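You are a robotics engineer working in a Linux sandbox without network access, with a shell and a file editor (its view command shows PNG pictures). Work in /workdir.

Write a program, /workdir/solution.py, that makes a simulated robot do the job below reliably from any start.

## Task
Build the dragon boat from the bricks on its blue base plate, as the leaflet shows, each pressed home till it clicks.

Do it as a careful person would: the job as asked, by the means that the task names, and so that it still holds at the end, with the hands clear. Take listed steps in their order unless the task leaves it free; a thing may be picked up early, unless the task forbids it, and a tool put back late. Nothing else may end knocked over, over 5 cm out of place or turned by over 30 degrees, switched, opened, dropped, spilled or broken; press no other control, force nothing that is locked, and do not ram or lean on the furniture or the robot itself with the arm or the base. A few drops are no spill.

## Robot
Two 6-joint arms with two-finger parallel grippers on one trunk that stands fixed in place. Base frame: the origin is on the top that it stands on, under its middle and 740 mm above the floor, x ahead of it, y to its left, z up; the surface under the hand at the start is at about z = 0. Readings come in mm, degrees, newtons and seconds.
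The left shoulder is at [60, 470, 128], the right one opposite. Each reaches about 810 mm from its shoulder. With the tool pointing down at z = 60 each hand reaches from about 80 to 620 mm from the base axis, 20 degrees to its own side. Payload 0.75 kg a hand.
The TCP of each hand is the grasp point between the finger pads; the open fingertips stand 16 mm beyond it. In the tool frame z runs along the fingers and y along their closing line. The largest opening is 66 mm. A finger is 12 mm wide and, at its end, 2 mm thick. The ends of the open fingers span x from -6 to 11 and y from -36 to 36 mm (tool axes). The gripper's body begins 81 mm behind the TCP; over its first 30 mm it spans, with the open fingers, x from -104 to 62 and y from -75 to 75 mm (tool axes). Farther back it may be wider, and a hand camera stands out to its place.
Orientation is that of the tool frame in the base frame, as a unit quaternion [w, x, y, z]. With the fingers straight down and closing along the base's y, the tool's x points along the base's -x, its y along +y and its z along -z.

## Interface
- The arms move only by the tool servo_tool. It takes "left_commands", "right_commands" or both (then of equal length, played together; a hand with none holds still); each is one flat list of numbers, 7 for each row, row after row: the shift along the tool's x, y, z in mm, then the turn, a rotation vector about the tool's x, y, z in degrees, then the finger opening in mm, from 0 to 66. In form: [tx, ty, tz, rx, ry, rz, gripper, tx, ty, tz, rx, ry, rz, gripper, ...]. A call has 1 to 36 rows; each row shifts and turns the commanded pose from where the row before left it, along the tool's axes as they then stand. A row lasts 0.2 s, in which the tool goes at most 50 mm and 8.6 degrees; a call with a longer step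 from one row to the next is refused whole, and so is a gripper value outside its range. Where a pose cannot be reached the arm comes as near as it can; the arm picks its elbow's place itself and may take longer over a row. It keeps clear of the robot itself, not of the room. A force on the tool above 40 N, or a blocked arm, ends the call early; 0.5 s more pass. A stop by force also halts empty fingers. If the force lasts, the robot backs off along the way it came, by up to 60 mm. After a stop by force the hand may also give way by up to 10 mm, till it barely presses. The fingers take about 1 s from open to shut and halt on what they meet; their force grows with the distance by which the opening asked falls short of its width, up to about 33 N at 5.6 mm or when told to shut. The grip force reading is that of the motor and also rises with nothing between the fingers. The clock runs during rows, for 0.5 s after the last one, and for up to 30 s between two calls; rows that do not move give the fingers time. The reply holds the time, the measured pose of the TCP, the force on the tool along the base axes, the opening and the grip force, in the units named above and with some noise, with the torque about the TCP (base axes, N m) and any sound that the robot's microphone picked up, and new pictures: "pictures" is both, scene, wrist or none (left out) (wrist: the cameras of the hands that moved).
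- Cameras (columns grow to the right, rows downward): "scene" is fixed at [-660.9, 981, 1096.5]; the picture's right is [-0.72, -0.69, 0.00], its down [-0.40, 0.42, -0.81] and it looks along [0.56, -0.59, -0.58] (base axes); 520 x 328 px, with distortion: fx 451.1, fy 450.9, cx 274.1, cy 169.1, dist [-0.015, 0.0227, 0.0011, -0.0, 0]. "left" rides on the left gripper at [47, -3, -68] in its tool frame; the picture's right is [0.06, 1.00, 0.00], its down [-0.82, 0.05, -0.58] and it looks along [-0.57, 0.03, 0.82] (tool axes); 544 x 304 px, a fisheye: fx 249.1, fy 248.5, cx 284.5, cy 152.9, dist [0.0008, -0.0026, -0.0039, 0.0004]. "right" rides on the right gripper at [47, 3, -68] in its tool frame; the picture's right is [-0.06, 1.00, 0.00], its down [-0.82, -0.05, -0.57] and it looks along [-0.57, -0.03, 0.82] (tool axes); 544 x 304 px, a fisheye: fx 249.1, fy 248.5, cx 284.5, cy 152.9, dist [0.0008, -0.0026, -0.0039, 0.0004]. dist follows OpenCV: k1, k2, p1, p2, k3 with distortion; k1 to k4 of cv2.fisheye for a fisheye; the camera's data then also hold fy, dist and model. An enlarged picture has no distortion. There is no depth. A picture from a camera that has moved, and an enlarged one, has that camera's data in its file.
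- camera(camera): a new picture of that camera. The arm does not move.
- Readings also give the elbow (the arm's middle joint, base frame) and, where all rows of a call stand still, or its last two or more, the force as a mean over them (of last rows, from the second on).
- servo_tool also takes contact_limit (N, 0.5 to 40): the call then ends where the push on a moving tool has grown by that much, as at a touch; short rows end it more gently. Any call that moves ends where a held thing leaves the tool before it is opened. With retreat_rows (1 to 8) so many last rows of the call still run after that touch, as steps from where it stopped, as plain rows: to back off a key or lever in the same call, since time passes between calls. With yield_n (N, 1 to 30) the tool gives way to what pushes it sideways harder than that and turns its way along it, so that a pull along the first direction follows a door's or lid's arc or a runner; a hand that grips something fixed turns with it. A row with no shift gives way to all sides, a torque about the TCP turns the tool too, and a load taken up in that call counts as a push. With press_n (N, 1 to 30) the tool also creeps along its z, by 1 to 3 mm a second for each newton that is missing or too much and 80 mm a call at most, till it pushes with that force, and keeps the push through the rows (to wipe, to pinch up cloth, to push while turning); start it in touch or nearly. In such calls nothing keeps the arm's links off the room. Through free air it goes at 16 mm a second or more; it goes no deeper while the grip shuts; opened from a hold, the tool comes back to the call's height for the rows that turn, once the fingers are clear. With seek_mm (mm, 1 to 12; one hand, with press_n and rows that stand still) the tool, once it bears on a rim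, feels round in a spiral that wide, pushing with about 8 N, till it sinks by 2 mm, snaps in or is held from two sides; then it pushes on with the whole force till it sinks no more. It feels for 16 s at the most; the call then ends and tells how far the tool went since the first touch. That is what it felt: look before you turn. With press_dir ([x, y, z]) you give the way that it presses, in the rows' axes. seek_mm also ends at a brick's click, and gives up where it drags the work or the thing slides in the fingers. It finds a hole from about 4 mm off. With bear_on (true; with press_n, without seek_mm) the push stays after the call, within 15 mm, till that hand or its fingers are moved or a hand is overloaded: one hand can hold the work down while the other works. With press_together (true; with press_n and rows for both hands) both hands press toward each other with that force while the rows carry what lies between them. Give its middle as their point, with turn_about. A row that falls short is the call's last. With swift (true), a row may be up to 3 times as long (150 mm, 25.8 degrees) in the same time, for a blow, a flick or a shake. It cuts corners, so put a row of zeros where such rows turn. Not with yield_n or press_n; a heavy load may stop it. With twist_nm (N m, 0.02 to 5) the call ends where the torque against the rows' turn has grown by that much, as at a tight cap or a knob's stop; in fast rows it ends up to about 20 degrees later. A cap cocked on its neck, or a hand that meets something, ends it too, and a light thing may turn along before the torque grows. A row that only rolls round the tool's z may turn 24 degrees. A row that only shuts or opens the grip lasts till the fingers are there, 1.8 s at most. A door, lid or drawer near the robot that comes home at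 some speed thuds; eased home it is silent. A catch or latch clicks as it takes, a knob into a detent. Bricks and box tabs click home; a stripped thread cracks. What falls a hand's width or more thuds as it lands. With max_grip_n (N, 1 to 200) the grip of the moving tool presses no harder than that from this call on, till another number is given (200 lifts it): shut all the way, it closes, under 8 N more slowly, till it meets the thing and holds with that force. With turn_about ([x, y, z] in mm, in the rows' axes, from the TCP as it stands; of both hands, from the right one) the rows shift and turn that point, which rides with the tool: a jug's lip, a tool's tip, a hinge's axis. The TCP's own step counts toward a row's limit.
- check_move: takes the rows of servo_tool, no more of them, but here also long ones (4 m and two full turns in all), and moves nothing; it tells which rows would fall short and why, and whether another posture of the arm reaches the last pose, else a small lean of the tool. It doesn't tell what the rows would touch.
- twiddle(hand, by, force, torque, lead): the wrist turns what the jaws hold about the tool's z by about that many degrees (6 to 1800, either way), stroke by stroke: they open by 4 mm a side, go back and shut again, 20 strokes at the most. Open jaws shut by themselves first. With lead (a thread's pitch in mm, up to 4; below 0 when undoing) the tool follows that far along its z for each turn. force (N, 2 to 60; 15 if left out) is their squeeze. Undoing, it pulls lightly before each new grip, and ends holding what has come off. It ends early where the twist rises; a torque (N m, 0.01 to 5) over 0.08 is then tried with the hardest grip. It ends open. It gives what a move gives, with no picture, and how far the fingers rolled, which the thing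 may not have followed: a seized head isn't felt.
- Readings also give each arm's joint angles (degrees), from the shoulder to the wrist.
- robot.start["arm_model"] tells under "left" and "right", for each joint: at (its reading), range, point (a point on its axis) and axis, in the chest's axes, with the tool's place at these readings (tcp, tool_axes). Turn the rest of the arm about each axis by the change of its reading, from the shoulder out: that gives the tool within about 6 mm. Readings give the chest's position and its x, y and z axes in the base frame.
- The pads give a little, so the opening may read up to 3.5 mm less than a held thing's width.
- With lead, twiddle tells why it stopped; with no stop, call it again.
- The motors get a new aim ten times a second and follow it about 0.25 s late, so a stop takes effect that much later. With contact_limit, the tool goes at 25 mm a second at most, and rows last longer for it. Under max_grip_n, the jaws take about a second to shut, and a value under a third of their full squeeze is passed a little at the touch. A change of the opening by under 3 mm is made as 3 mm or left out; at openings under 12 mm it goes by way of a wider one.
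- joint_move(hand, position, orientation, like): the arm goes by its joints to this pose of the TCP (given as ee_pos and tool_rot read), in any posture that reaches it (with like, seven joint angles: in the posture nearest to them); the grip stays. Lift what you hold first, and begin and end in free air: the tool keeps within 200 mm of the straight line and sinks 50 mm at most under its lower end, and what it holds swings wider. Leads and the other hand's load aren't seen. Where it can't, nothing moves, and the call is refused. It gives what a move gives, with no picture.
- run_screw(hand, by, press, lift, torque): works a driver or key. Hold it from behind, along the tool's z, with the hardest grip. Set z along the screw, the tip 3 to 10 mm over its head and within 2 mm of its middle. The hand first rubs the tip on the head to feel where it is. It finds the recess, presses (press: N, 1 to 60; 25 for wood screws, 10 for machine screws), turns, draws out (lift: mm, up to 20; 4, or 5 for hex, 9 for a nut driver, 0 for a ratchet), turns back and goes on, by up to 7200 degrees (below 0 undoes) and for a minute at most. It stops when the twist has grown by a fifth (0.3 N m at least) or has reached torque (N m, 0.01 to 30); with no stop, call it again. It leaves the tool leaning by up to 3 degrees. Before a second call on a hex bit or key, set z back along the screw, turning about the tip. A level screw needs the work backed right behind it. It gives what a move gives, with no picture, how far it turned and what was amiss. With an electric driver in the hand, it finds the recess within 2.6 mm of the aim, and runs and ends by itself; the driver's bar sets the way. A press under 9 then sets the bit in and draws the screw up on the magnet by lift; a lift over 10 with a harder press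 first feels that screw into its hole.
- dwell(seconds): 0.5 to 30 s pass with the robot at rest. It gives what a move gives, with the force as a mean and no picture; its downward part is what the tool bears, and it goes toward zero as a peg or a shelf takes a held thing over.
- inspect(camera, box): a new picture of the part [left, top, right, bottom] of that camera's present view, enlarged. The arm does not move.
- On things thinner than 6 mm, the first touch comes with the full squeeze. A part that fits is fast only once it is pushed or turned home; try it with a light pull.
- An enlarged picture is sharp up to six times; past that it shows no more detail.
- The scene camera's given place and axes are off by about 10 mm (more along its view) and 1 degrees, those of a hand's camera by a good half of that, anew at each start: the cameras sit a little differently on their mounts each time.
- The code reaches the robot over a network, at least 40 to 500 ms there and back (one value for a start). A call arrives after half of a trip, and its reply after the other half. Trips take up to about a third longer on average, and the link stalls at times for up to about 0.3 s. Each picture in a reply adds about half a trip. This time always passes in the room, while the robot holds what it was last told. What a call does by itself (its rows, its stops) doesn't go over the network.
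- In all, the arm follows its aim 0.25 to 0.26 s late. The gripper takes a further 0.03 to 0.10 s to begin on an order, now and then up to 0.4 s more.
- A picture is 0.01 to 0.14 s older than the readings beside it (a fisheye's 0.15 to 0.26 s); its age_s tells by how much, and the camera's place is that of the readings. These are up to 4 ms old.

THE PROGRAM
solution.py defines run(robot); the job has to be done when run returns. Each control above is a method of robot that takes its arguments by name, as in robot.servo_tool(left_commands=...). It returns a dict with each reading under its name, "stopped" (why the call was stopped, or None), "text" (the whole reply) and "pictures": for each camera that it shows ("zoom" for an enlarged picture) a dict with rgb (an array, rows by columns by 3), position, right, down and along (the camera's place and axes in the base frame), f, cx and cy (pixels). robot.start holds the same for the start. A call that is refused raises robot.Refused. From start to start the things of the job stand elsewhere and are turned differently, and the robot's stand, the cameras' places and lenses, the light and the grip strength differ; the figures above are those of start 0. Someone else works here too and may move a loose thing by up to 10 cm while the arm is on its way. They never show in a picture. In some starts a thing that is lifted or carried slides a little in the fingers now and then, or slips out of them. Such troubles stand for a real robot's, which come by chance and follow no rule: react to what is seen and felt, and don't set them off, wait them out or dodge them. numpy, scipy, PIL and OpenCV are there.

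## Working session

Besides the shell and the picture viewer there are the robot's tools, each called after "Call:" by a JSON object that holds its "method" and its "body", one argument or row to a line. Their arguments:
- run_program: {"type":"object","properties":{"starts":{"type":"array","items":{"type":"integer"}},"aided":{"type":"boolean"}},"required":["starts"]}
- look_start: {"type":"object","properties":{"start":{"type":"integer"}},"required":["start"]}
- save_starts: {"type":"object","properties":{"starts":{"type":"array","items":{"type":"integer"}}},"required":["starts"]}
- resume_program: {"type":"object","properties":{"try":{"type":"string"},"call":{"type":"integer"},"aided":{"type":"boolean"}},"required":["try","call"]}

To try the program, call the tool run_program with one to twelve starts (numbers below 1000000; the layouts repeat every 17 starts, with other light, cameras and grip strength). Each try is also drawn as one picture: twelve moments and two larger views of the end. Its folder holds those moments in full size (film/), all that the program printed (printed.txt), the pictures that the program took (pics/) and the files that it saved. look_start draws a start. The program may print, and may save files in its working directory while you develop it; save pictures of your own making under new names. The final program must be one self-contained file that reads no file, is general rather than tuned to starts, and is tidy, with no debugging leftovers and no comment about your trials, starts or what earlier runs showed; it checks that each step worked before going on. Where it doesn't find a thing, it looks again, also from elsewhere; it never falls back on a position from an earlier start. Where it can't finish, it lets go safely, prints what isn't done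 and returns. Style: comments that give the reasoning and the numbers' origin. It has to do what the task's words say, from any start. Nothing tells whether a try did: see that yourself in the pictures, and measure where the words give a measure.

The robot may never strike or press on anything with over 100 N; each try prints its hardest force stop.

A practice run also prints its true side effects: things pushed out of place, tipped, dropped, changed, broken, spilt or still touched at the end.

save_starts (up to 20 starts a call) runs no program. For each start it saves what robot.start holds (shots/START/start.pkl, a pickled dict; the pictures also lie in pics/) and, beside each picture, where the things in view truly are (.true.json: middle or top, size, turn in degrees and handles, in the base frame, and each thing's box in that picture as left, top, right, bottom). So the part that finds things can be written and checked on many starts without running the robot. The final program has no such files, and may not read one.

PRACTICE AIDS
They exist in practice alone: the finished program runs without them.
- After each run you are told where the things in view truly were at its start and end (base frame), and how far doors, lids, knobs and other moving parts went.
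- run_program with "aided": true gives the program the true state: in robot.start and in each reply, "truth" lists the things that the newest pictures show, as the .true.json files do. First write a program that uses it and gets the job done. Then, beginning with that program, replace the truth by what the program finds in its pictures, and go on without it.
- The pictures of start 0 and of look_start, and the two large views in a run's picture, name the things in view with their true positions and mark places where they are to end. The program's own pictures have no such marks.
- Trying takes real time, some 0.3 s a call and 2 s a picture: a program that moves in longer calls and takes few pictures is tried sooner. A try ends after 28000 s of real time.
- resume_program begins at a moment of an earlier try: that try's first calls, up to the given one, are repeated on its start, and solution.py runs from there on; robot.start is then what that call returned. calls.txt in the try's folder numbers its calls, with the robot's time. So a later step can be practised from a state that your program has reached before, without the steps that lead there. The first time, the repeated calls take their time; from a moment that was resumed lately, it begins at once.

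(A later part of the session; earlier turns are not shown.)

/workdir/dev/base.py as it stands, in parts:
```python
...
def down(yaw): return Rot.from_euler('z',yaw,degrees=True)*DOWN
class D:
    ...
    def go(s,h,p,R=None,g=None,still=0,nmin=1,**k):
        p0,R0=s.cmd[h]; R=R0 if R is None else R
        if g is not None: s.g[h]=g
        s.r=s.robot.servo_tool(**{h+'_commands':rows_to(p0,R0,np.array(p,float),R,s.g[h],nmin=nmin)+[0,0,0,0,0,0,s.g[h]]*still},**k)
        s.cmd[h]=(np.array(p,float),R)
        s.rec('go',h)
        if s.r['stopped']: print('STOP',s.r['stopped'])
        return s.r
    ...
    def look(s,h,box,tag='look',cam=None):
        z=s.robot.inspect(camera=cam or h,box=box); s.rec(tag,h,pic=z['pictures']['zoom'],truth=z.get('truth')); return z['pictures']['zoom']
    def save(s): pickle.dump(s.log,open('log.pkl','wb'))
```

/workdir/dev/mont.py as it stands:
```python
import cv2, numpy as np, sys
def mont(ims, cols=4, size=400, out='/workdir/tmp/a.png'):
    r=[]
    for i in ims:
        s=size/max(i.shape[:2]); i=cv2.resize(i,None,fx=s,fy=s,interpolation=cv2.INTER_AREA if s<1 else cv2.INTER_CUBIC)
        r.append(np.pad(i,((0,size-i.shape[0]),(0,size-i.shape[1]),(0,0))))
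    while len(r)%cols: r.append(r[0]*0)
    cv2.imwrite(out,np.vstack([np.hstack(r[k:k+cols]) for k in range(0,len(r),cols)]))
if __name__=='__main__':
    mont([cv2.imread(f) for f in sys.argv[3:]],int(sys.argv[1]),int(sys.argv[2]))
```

View /workdir/tmp/a.png

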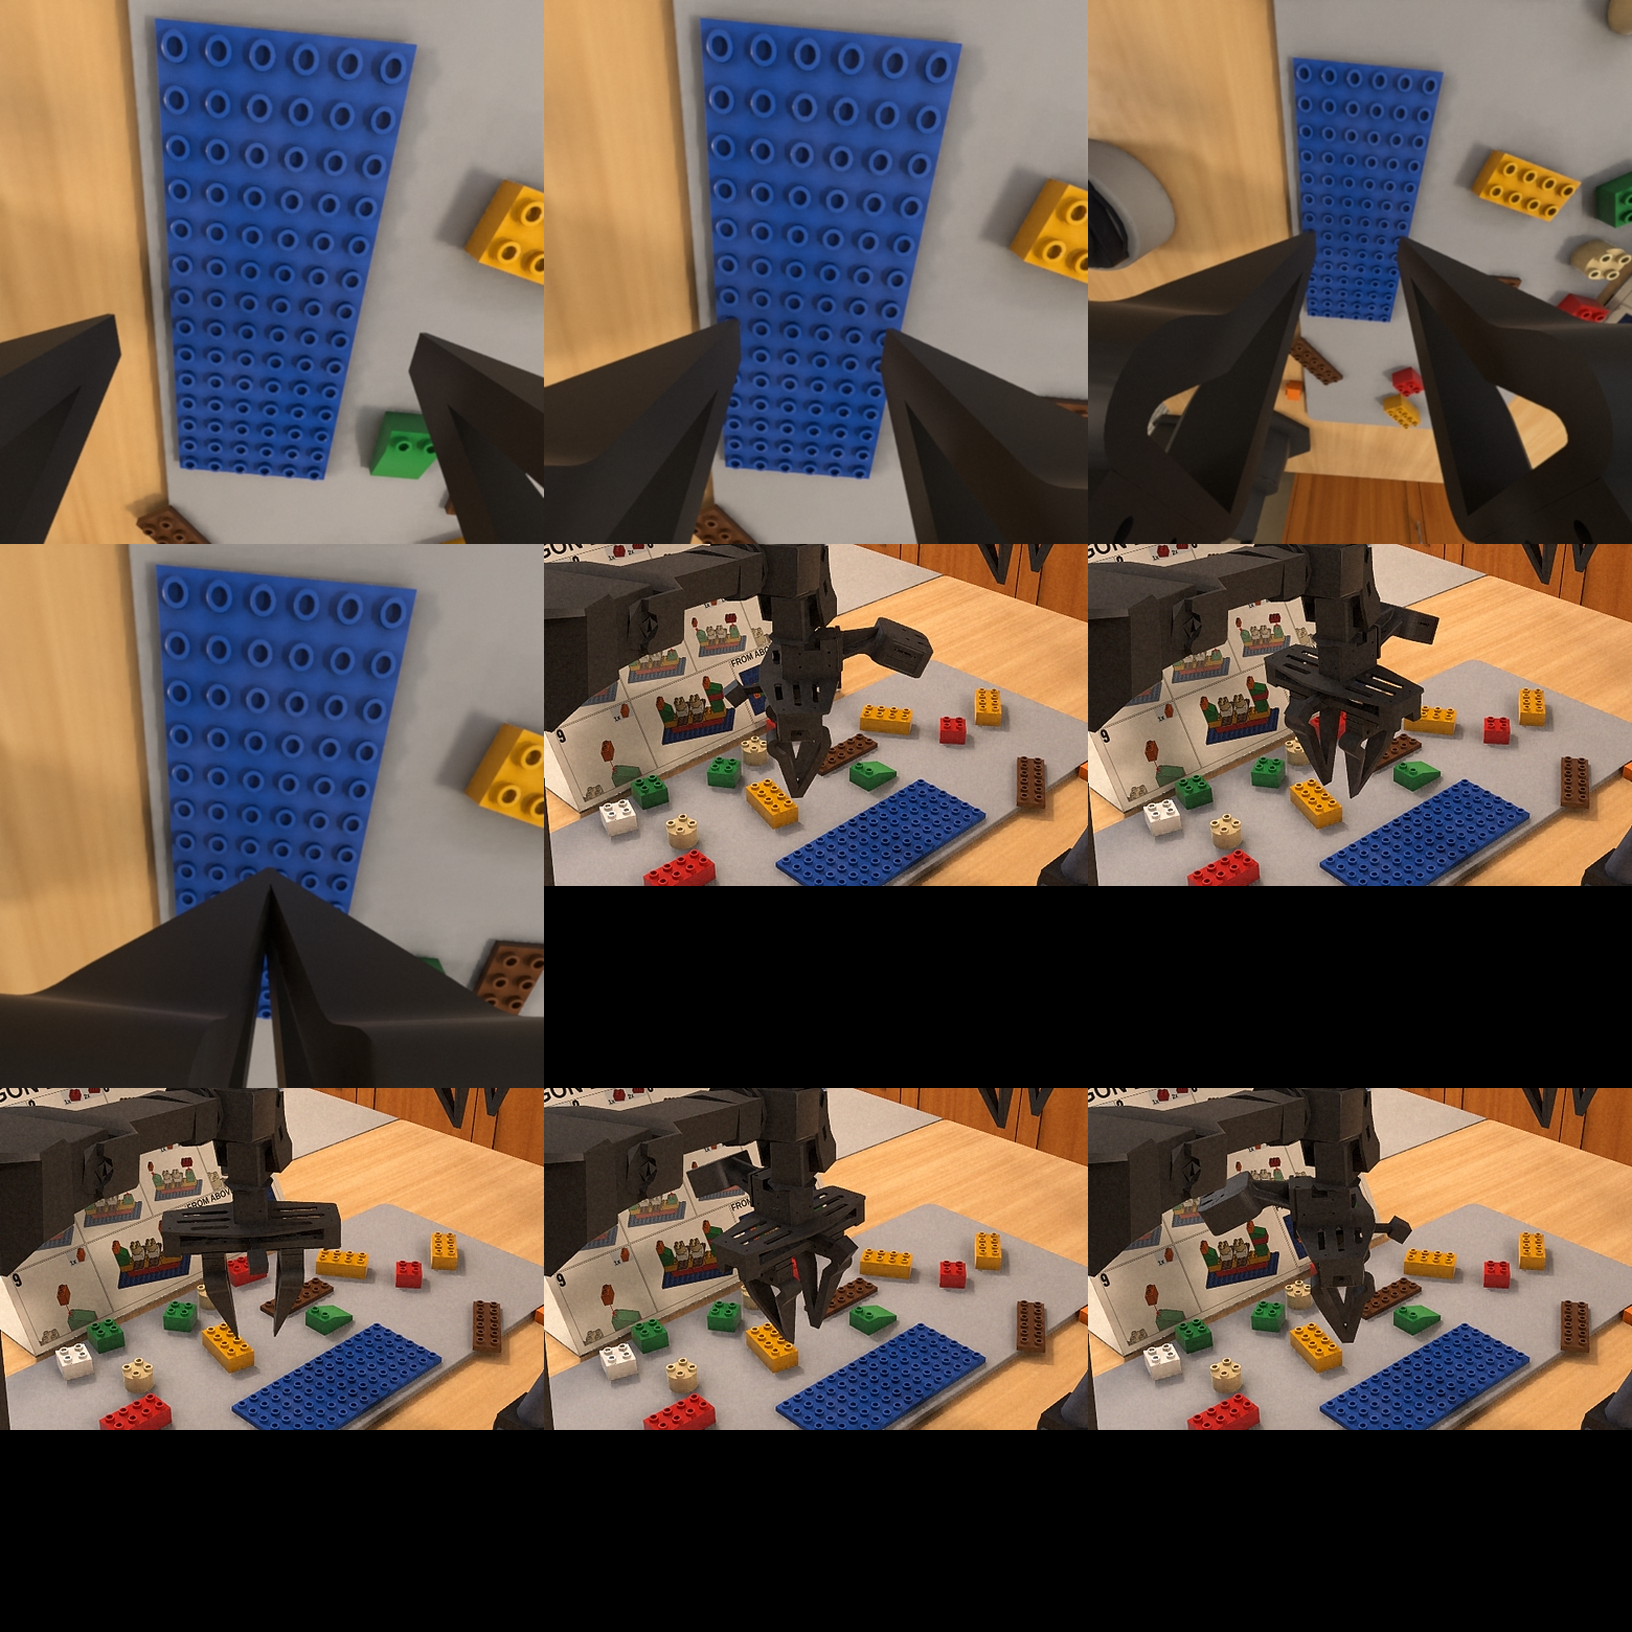

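```bash
cd /workdir; cat > tmp/t.py <<'EOF'
import sys,pickle; sys.path.insert(0,'dev')
from kin import *
from v0 import *
from mont import mont
log=[e for e in pickle.load(open('runs/006_start7/log.pkl','rb')) if e['tag']=='fing']
ims=[]
for e in log[::2]:
    p=e['pic']; print(e['r']['left_gripper_width'],p['f'],p['cx'],p['cy'])
p=log[0]['pic']; im=np.clip((p['rgb'][...,::-1]/255.)**0.5*255,0,255).astype(np.uint8)
a=cv2.resize(im[290:490,0:200],None,fx=4,fy=4,interpolation=cv2.INTER_CUBIC); b=cv2.resize(im[290:490,344:544],None,fx=4,fy=4,interpolation=cv2.INTER_CUBIC)
cv2.imwrite('tmp/a.png',np.hstack([a,b]))
EOF
python3 tmp/t.py
```

```text
66.0 422.1 270.5 394.4
45.0 422.1 270.5 394.4
31.9 422.1 270.5 394.4
16.1 422.1 270.5 394.4
0.0 422.1 270.5 394.4
```

View /workdir/tmp/a.png

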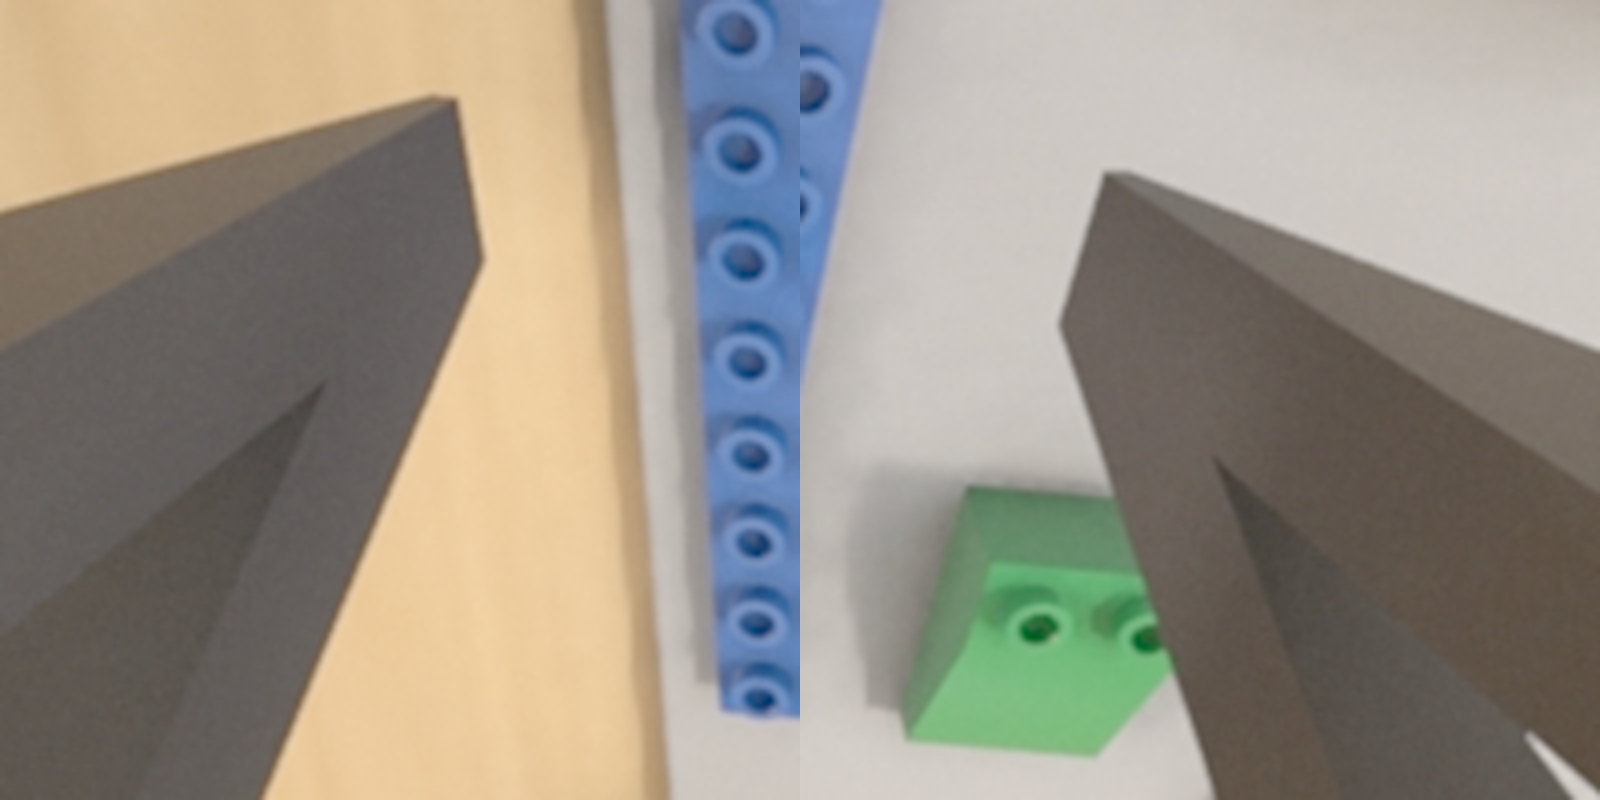

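```bash
cd /workdir; cat dev/base.py > solution.py; cat >> solution.py <<'EOF'
def run(robot):
    d=D(robot)
    d.go('right',[280,-330,220],down(0))
    for h,sg in (('left',1),('right',-1)):
        d.go(h,[200,sg*60,150],down(-90*sg),still=3)
        d.look(h,[160,0,410,200],'plate')
        for x,y in [(220,0),(220,150),(220,300),(370,300),(370,170),(350,50)]:
            d.go(h,[x,y*sg,190],down(0),still=3)
            d.look(h,[145,0,425,10],'survey')
        d.go(h,[280,330*sg,220],down(0))
    d.save()
EOF
```

```text
(no output)
```

Call:
{"method": "run_program", "body": {
  "starts": [1,4,7,8,9,11],
  "aided": true
}}

```text
start 1: the program ran to its end; ended at 42 s after 31 calls; force stops 0; side effects: none; picture: runs/007_start1/film.png
truly, at the start (base frame, mm): blue base plate middle [157.0, 25.0, 14.0], turned 103.0 degrees; red two-by-four brick middle [288.0, 222.0, 21.0], turned 110.0 degrees; red two-by-two brick middle [394.0, -89.0, 21.0], turned -158.0 degrees; red two-by-four brick middle [190.0, 346.0, 21.0], turned -156.0 degrees; yellow two-by-four brick middle [317.0, -162.0, 21.0], turned -87.0 degrees; yellow two-by-four brick middle [371.0, 76.0, 21.0], turned -91.0 degrees; yellow two-by-four brick middle [209.0, -153.0, 21.0], turned -96.0 degrees; brown two-by-six building plate middle [150.0, -214.0, 11.0], turned -80.0 degrees; brown two-by-six building plate middle [451.0, -30.0, 14.0], turned 87.0 degrees; white two-by-two brick middle [147.0, 205.0, 17.0], turned -143.0 degrees; white two-by-two brick middle [348.0, 209.0, 21.0], turned -50.0 degrees; green two-by-two brick middle [434.0, 181.0, 21.0], turned 99.0 degrees; green two-by-two brick middle [307.0, 322.0, 21.0], turned 5.0 degrees; beige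 round brick middle [371.0, 151.0, 21.0], turned 91.0 degrees; beige round brick middle [442.0, 79.0, 21.0], turned -155.0 degrees; green two-by-two sloped brick middle [356.0, 320.0, 21.0], turned -83.0 degrees
truly, at the end (base frame, mm): blue base plate middle [157.0, 25.0, 14.0], turned 103.0 degrees; red two-by-four brick middle [288.0, 222.0, 21.0], turned 110.0 degrees; red two-by-two brick middle [394.0, -89.0, 21.0], turned -158.0 degrees; red two-by-four brick middle [190.0, 346.0, 21.0], turned -156.0 degrees; yellow two-by-four brick middle [317.0, -162.0, 21.0], turned -87.0 degrees; yellow two-by-four brick middle [371.0, 76.0, 21.0], turned -91.0 degrees; yellow two-by-four brick middle [209.0, -153.0, 21.0], turned -96.0 degrees; brown two-by-six building plate middle [150.0, -214.0, 11.0], turned -80.0 degrees; brown two-by-six building plate middle [451.0, -30.0, 14.0], turned 87.0 degrees; white two-by-two brick middle [147.0, 205.0, 17.0], turned -143.0 degrees; white two-by-two brick middle [348.0, 209.0, 21.0], turned -50.0 degrees; green two-by-two brick middle [434.0, 181.0, 21.0], turned 99.0 degrees; green two-by-two brick middle [307.0, 322.0, 21.0], turned 5.0 degrees; beige round brick middle [371.0, 151.0, 21.0], turned 91.0 degrees; beige round brick middle [442.0, 79.0, 21.0], turned -155.0 degrees; green two-by-two sloped brick middle [356.0, 320.0, 21.0], turned -83.0 degrees

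start 4: the program ran to its end; ended at 41 s after 31 calls; force stops 0; side effects: none; picture: runs/007_start4/film.png
truly, at the start (base frame, mm): blue base plate middle [154.0, -22.0, 13.0], turned -101.0 degrees; red two-by-four brick middle [314.0, 146.0, 21.0], turned 89.0 degrees; red two-by-two brick middle [312.0, -89.0, 21.0], turned -134.0 degrees; red two-by-four brick middle [227.0, 141.0, 21.0], turned -12.0 degrees; yellow two-by-four brick middle [315.0, -271.0, 21.0], turned 87.0 degrees; yellow two-by-four brick middle [448.0, -193.0, 21.0], turned 104.0 degrees; yellow two-by-four brick middle [303.0, -350.0, 21.0], turned -149.0 degrees; brown two-by-six building plate middle [187.0, -349.0, 14.0], turned 11.0 degrees; brown two-by-six building plate middle [374.0, -139.0, 14.0], turned 90.0 degrees; white two-by-two brick middle [345.0, 303.0, 21.0], turned 155.0 degrees; white two-by-two brick middle [392.0, -58.0, 21.0], turned 95.0 degrees; green two-by-two brick middle [354.0, 51.0, 21.0], turned -88.0 degrees; green two-by-two brick middle [222.0, 237.0, 21.0], turned -51.0 degrees; beige round brick middle [305.0, -163.0, 21.0], turned 154.0 degrees; beige round brick middle [452.0, -122.0, 21.0], turned -87.0 degrees; green two-by-two sloped brick middle [430.0, 209.0, 21.0], turned 27.0 degrees
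truly, at the end (base frame, mm): blue base plate middle [154.0, -22.0, 13.0], turned -101.0 degrees; red two-by-four brick middle [314.0, 146.0, 21.0], turned 89.0 degrees; red two-by-two brick middle [312.0, -89.0, 21.0], turned -134.0 degrees; red two-by-four brick middle [227.0, 141.0, 21.0], turned -12.0 degrees; yellow two-by-four brick middle [315.0, -271.0, 21.0], turned 87.0 degrees; yellow two-by-four brick middle [448.0, -193.0, 21.0], turned 104.0 degrees; yellow two-by-four brick middle [303.0, -350.0, 21.0], turned -149.0 degrees; brown two-by-six building plate middle [187.0, -349.0, 14.0], turned 11.0 degrees; brown two-by-six building plate middle [374.0, -139.0, 14.0], turned 90.0 degrees; white two-by-two brick middle [345.0, 303.0, 21.0], turned 155.0 degrees; white two-by-two brick middle [392.0, -58.0, 21.0], turned 95.0 degrees; green two-by-two brick middle [354.0, 51.0, 21.0], turned -88.0 degrees; green two-by-two brick middle [222.0, 237.0, 21.0], turned -51.0 degrees; beige round brick middle [305.0, -163.0, 21.0], turned 154.0 degrees; beige round brick middle [452.0, -122.0, 21.0], turned -87.0 degrees; green two-by-two sloped brick middle [430.0, 209.0, 21.0], turned 27.0 degrees

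start 7: the program ran to its end; ended at 43 s after 31 calls; force stops 0; side effects: none; picture: runs/007_start7/film.png
truly, at the start (base frame, mm): blue base plate middle [221.0, -2.0, 14.0], turned 90.0 degrees; red two-by-four brick middle [314.0, 196.0, 21.0], turned 88.0 degrees; red two-by-two brick middle [310.0, -222.0, 21.0], turned 41.0 degrees; red two-by-four brick middle [157.0, 183.0, 20.0], turned 174.0 degrees; yellow two-by-four brick middle [386.0, -182.0, 21.0], turned 35.0 degrees; yellow two-by-four brick middle [347.0, 47.0, 21.0], turned -13.0 degrees; yellow two-by-four brick middle [317.0, -303.0, 21.0], turned 129.0 degrees; brown two-by-six building plate middle [179.0, -205.0, 14.0], turned 126.0 degrees; brown two-by-six building plate middle [374.0, -89.0, 14.0], turned 90.0 degrees; white two-by-two brick middle [248.0, 206.0, 21.0], turned 30.0 degrees; white two-by-two brick middle [441.0, 185.0, 21.0], turned 72.0 degrees; green two-by-two brick middle [459.0, 132.0, 21.0], turned 78.0 degrees; green two-by-two brick middle [197.0, 240.0, 21.0], turned 2.0 degrees; beige round brick middle [371.0, 151.0, 21.0], turned 91.0 degrees; beige round brick middle [442.0, -9.0, 21.0], turned 92.0 degrees; green two-by-two sloped brick middle [374.0, 347.0, 21.0], turned -138.0 degrees
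truly, at the end (base frame, mm): blue base plate middle [221.0, -2.0, 14.0], turned 90.0 degrees; red two-by-four brick middle [314.0, 196.0, 21.0], turned 88.0 degrees; red two-by-two brick middle [310.0, -222.0, 21.0], turned 41.0 degrees; red two-by-four brick middle [157.0, 183.0, 20.0], turned 174.0 degrees; yellow two-by-four brick middle [386.0, -182.0, 21.0], turned 35.0 degrees; yellow two-by-four brick middle [347.0, 47.0, 21.0], turned -13.0 degrees; yellow two-by-four brick middle [317.0, -303.0, 21.0], turned 129.0 degrees; brown two-by-six building plate middle [179.0, -205.0, 14.0], turned 126.0 degrees; brown two-by-six building plate middle [374.0, -89.0, 14.0], turned 90.0 degrees; white two-by-two brick middle [248.0, 206.0, 21.0], turned 30.0 degrees; white two-by-two brick middle [441.0, 185.0, 21.0], turned 72.0 degrees; green two-by-two brick middle [459.0, 132.0, 21.0], turned 78.0 degrees; green two-by-two brick middle [197.0, 240.0, 21.0], turned 2.0 degrees; beige round brick middle [371.0, 151.0, 21.0], turned 91.0 degrees; beige round brick middle [442.0, -9.0, 21.0], turned 92.0 degrees; green two-by-two sloped brick middle [374.0, 347.0, 21.0], turned -138.0 degrees

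start 8: the program ran to its end; ended at 49 s after 31 calls; force stops 0; side effects: none; picture: runs/007_start8/film.png
truly, at the start (base frame, mm): blue base plate middle [186.0, 27.0, 14.0], turned 117.0 degrees; red two-by-four brick middle [371.0, 151.0, 21.0], turned 92.0 degrees; red two-by-two brick middle [338.0, -150.0, 21.0], turned -79.0 degrees; red two-by-four brick middle [222.0, 185.0, 21.0], turned 7.0 degrees; yellow two-by-four brick middle [428.0, -155.0, 21.0], turned 173.0 degrees; yellow two-by-four brick middle [433.0, -54.0, 21.0], turned 144.0 degrees; yellow two-by-four brick middle [406.0, -227.0, 21.0], turned -11.0 degrees; brown two-by-six building plate middle [190.0, -140.0, 14.0], turned -15.0 degrees; brown two-by-six building plate middle [367.0, -71.0, 14.0], turned 90.0 degrees; white two-by-two brick middle [179.0, 354.0, 21.0], turned -168.0 degrees; white two-by-two brick middle [361.0, 74.0, 21.0], turned -170.0 degrees; green two-by-two brick middle [318.0, -21.0, 21.0], turned 4.0 degrees; green two-by-two brick middle [240.0, 317.0, 21.0], turned 170.0 degrees; beige round brick middle [440.0, 135.0, 21.0], turned -55.0 degrees; beige round brick middle [366.0, 21.0, 21.0], turned 91.0 degrees; green two-by-two sloped brick middle [326.0, 347.0, 21.0], turned -160.0 degrees
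truly, at the end (base frame, mm): blue base plate middle [186.0, 27.0, 14.0], turned 117.0 degrees; red two-by-four brick middle [371.0, 151.0, 21.0], turned 92.0 degrees; red two-by-two brick middle [338.0, -150.0, 21.0], turned -79.0 degrees; red two-by-four brick middle [222.0, 185.0, 21.0], turned 7.0 degrees; yellow two-by-four brick middle [428.0, -155.0, 21.0], turned 173.0 degrees; yellow two-by-four brick middle [433.0, -54.0, 21.0], turned 144.0 degrees; yellow two-by-four brick middle [406.0, -227.0, 21.0], turned -11.0 degrees; brown two-by-six building plate middle [190.0, -140.0, 14.0], turned -15.0 degrees; brown two-by-six building plate middle [367.0, -71.0, 14.0], turned 90.0 degrees; white two-by-two brick middle [179.0, 354.0, 21.0], turned -168.0 degrees; white two-by-two brick middle [361.0, 74.0, 21.0], turned -170.0 degrees; green two-by-two brick middle [318.0, -21.0, 21.0], turned 4.0 degrees; green two-by-two brick middle [240.0, 317.0, 21.0], turned 170.0 degrees; beige round brick middle [440.0, 135.0, 21.0], turned -55.0 degrees; beige round brick middle [366.0, 21.0, 21.0], turned 91.0 degrees; green two-by-two sloped brick middle [326.0, 347.0, 21.0], turned -160.0 degrees

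start 9: the program ran to its end; ended at 48 s after 31 calls; force stops 0; side effects: none; picture: runs/007_start9/film.png
truly, at the start (base frame, mm): blue base plate middle [161.0, -12.0, 14.0], turned -66.0 degrees; red two-by-four brick middle [314.0, 196.0, 21.0], turned 88.0 degrees; red two-by-two brick middle [298.0, -9.0, 21.0], turned 120.0 degrees; red two-by-four brick middle [298.0, 282.0, 21.0], turned -51.0 degrees; yellow two-by-four brick middle [377.0, -220.0, 21.0], turned -87.0 degrees; yellow two-by-four brick middle [371.0, 76.0, 21.0], turned -91.0 degrees; yellow two-by-four brick middle [274.0, -242.0, 21.0], turned 177.0 degrees; brown two-by-six building plate middle [149.0, -208.0, 13.0], turned 173.0 degrees; brown two-by-six building plate middle [374.0, -89.0, 14.0], turned 90.0 degrees; white two-by-two brick middle [347.0, 369.0, 21.0], turned -162.0 degrees; white two-by-two brick middle [364.0, 167.0, 21.0], turned 107.0 degrees; green two-by-two brick middle [445.0, -84.0, 21.0], turned -143.0 degrees; green two-by-two brick middle [149.0, 240.0, 17.0], turned 132.0 degrees; beige round brick middle [442.0, 40.0, 21.0], turned -98.0 degrees; beige round brick middle [287.0, 46.0, 21.0], turned -165.0 degrees; green two-by-two sloped brick middle [170.0, 299.0, 21.0], turned -11.0 degrees
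truly, at the end (base frame, mm): blue base plate middle [161.0, -12.0, 14.0], turned -66.0 degrees; red two-by-four brick middle [314.0, 196.0, 21.0], turned 88.0 degrees; red two-by-two brick middle [298.0, -9.0, 21.0], turned 120.0 degrees; red two-by-four brick middle [298.0, 282.0, 21.0], turned -51.0 degrees; yellow two-by-four brick middle [377.0, -220.0, 21.0], turned -87.0 degrees; yellow two-by-four brick middle [371.0, 76.0, 21.0], turned -91.0 degrees; yellow two-by-four brick middle [274.0, -242.0, 21.0], turned 177.0 degrees; brown two-by-six building plate middle [149.0, -208.0, 13.0], turned 173.0 degrees; brown two-by-six building plate middle [374.0, -89.0, 14.0], turned 90.0 degrees; white two-by-two brick middle [347.0, 369.0, 21.0], turned -162.0 degrees; white two-by-two brick middle [364.0, 167.0, 21.0], turned 107.0 degrees; green two-by-two brick middle [445.0, -84.0, 21.0], turned -143.0 degrees; green two-by-two brick middle [149.0, 240.0, 17.0], turned 132.0 degrees; beige round brick middle [442.0, 40.0, 21.0], turned -98.0 degrees; beige round brick middle [287.0, 46.0, 21.0], turned -165.0 degrees; green two-by-two sloped brick middle [170.0, 299.0, 21.0], turned -11.0 degrees

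start 11: the program ran to its end; ended at 43 s after 31 calls; force stops 0; side effects: none; picture: runs/007_start11/film.png
truly, at the start (base frame, mm): blue base plate middle [159.0, 148.0, 14.0], turned 172.0 degrees; red two-by-four brick middle [314.0, 96.0, 21.0], turned 89.0 degrees; red two-by-two brick middle [455.0, -239.0, 21.0], turned 23.0 degrees; red two-by-four brick middle [316.0, 257.0, 21.0], turned 177.0 degrees; yellow two-by-four brick middle [365.0, -313.0, 21.0], turned -143.0 degrees; yellow two-by-four brick middle [385.0, -37.0, 21.0], turned -35.0 degrees; yellow two-by-four brick middle [328.0, -421.0, 21.0], turned 13.0 degrees; brown two-by-six building plate middle [200.0, -80.0, 14.0], turned -83.0 degrees; brown two-by-six building plate middle [426.0, -115.0, 14.0], turned 8.0 degrees; white two-by-two brick middle [393.0, 247.0, 21.0], turned -118.0 degrees; white two-by-two brick middle [363.0, 72.0, 21.0], turned 81.0 degrees; green two-by-two brick middle [312.0, -71.0, 21.0], turned 95.0 degrees; green two-by-two brick middle [207.0, 246.0, 21.0], turned -116.0 degrees; beige round brick middle [454.0, -35.0, 21.0], turned -11.0 degrees; beige round brick middle [440.0, 79.0, 21.0], turned 148.0 degrees; green two-by-two sloped brick middle [441.0, 147.0, 21.0], turned -169.0 degrees
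truly, at the end (base frame, mm): blue base plate middle [159.0, 148.0, 14.0], turned 172.0 degrees; red two-by-four brick middle [314.0, 96.0, 21.0], turned 89.0 degrees; red two-by-two brick middle [455.0, -239.0, 21.0], turned 23.0 degrees; red two-by-four brick middle [316.0, 257.0, 21.0], turned 177.0 degrees; yellow two-by-four brick middle [365.0, -313.0, 21.0], turned -143.0 degrees; yellow two-by-four brick middle [385.0, -37.0, 21.0], turned -35.0 degrees; yellow two-by-four brick middle [328.0, -421.0, 21.0], turned 13.0 degrees; brown two-by-six building plate middle [200.0, -80.0, 14.0], turned -83.0 degrees; brown two-by-six building plate middle [426.0, -115.0, 14.0], turned 8.0 degrees; white two-by-two brick middle [393.0, 247.0, 21.0], turned -118.0 degrees; white two-by-two brick middle [363.0, 72.0, 21.0], turned 81.0 degrees; green two-by-two brick middle [312.0, -71.0, 21.0], turned 95.0 degrees; green two-by-two brick middle [207.0, 246.0, 21.0], turned -116.0 degrees; beige round brick middle [454.0, -35.0, 21.0], turned -11.0 degrees; beige round brick middle [440.0, 79.0, 21.0], turned 148.0 degrees; green two-by-two sloped brick middle [441.0, 147.0, 21.0], turned -169.0 degrees
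```

```bash
cd /workdir; python3 dev/mont.py 4 400 $(ls runs/007_start7/pics/*zoom.png | sed -n '2,7p;9,14p')
```

```text
(no output)
```

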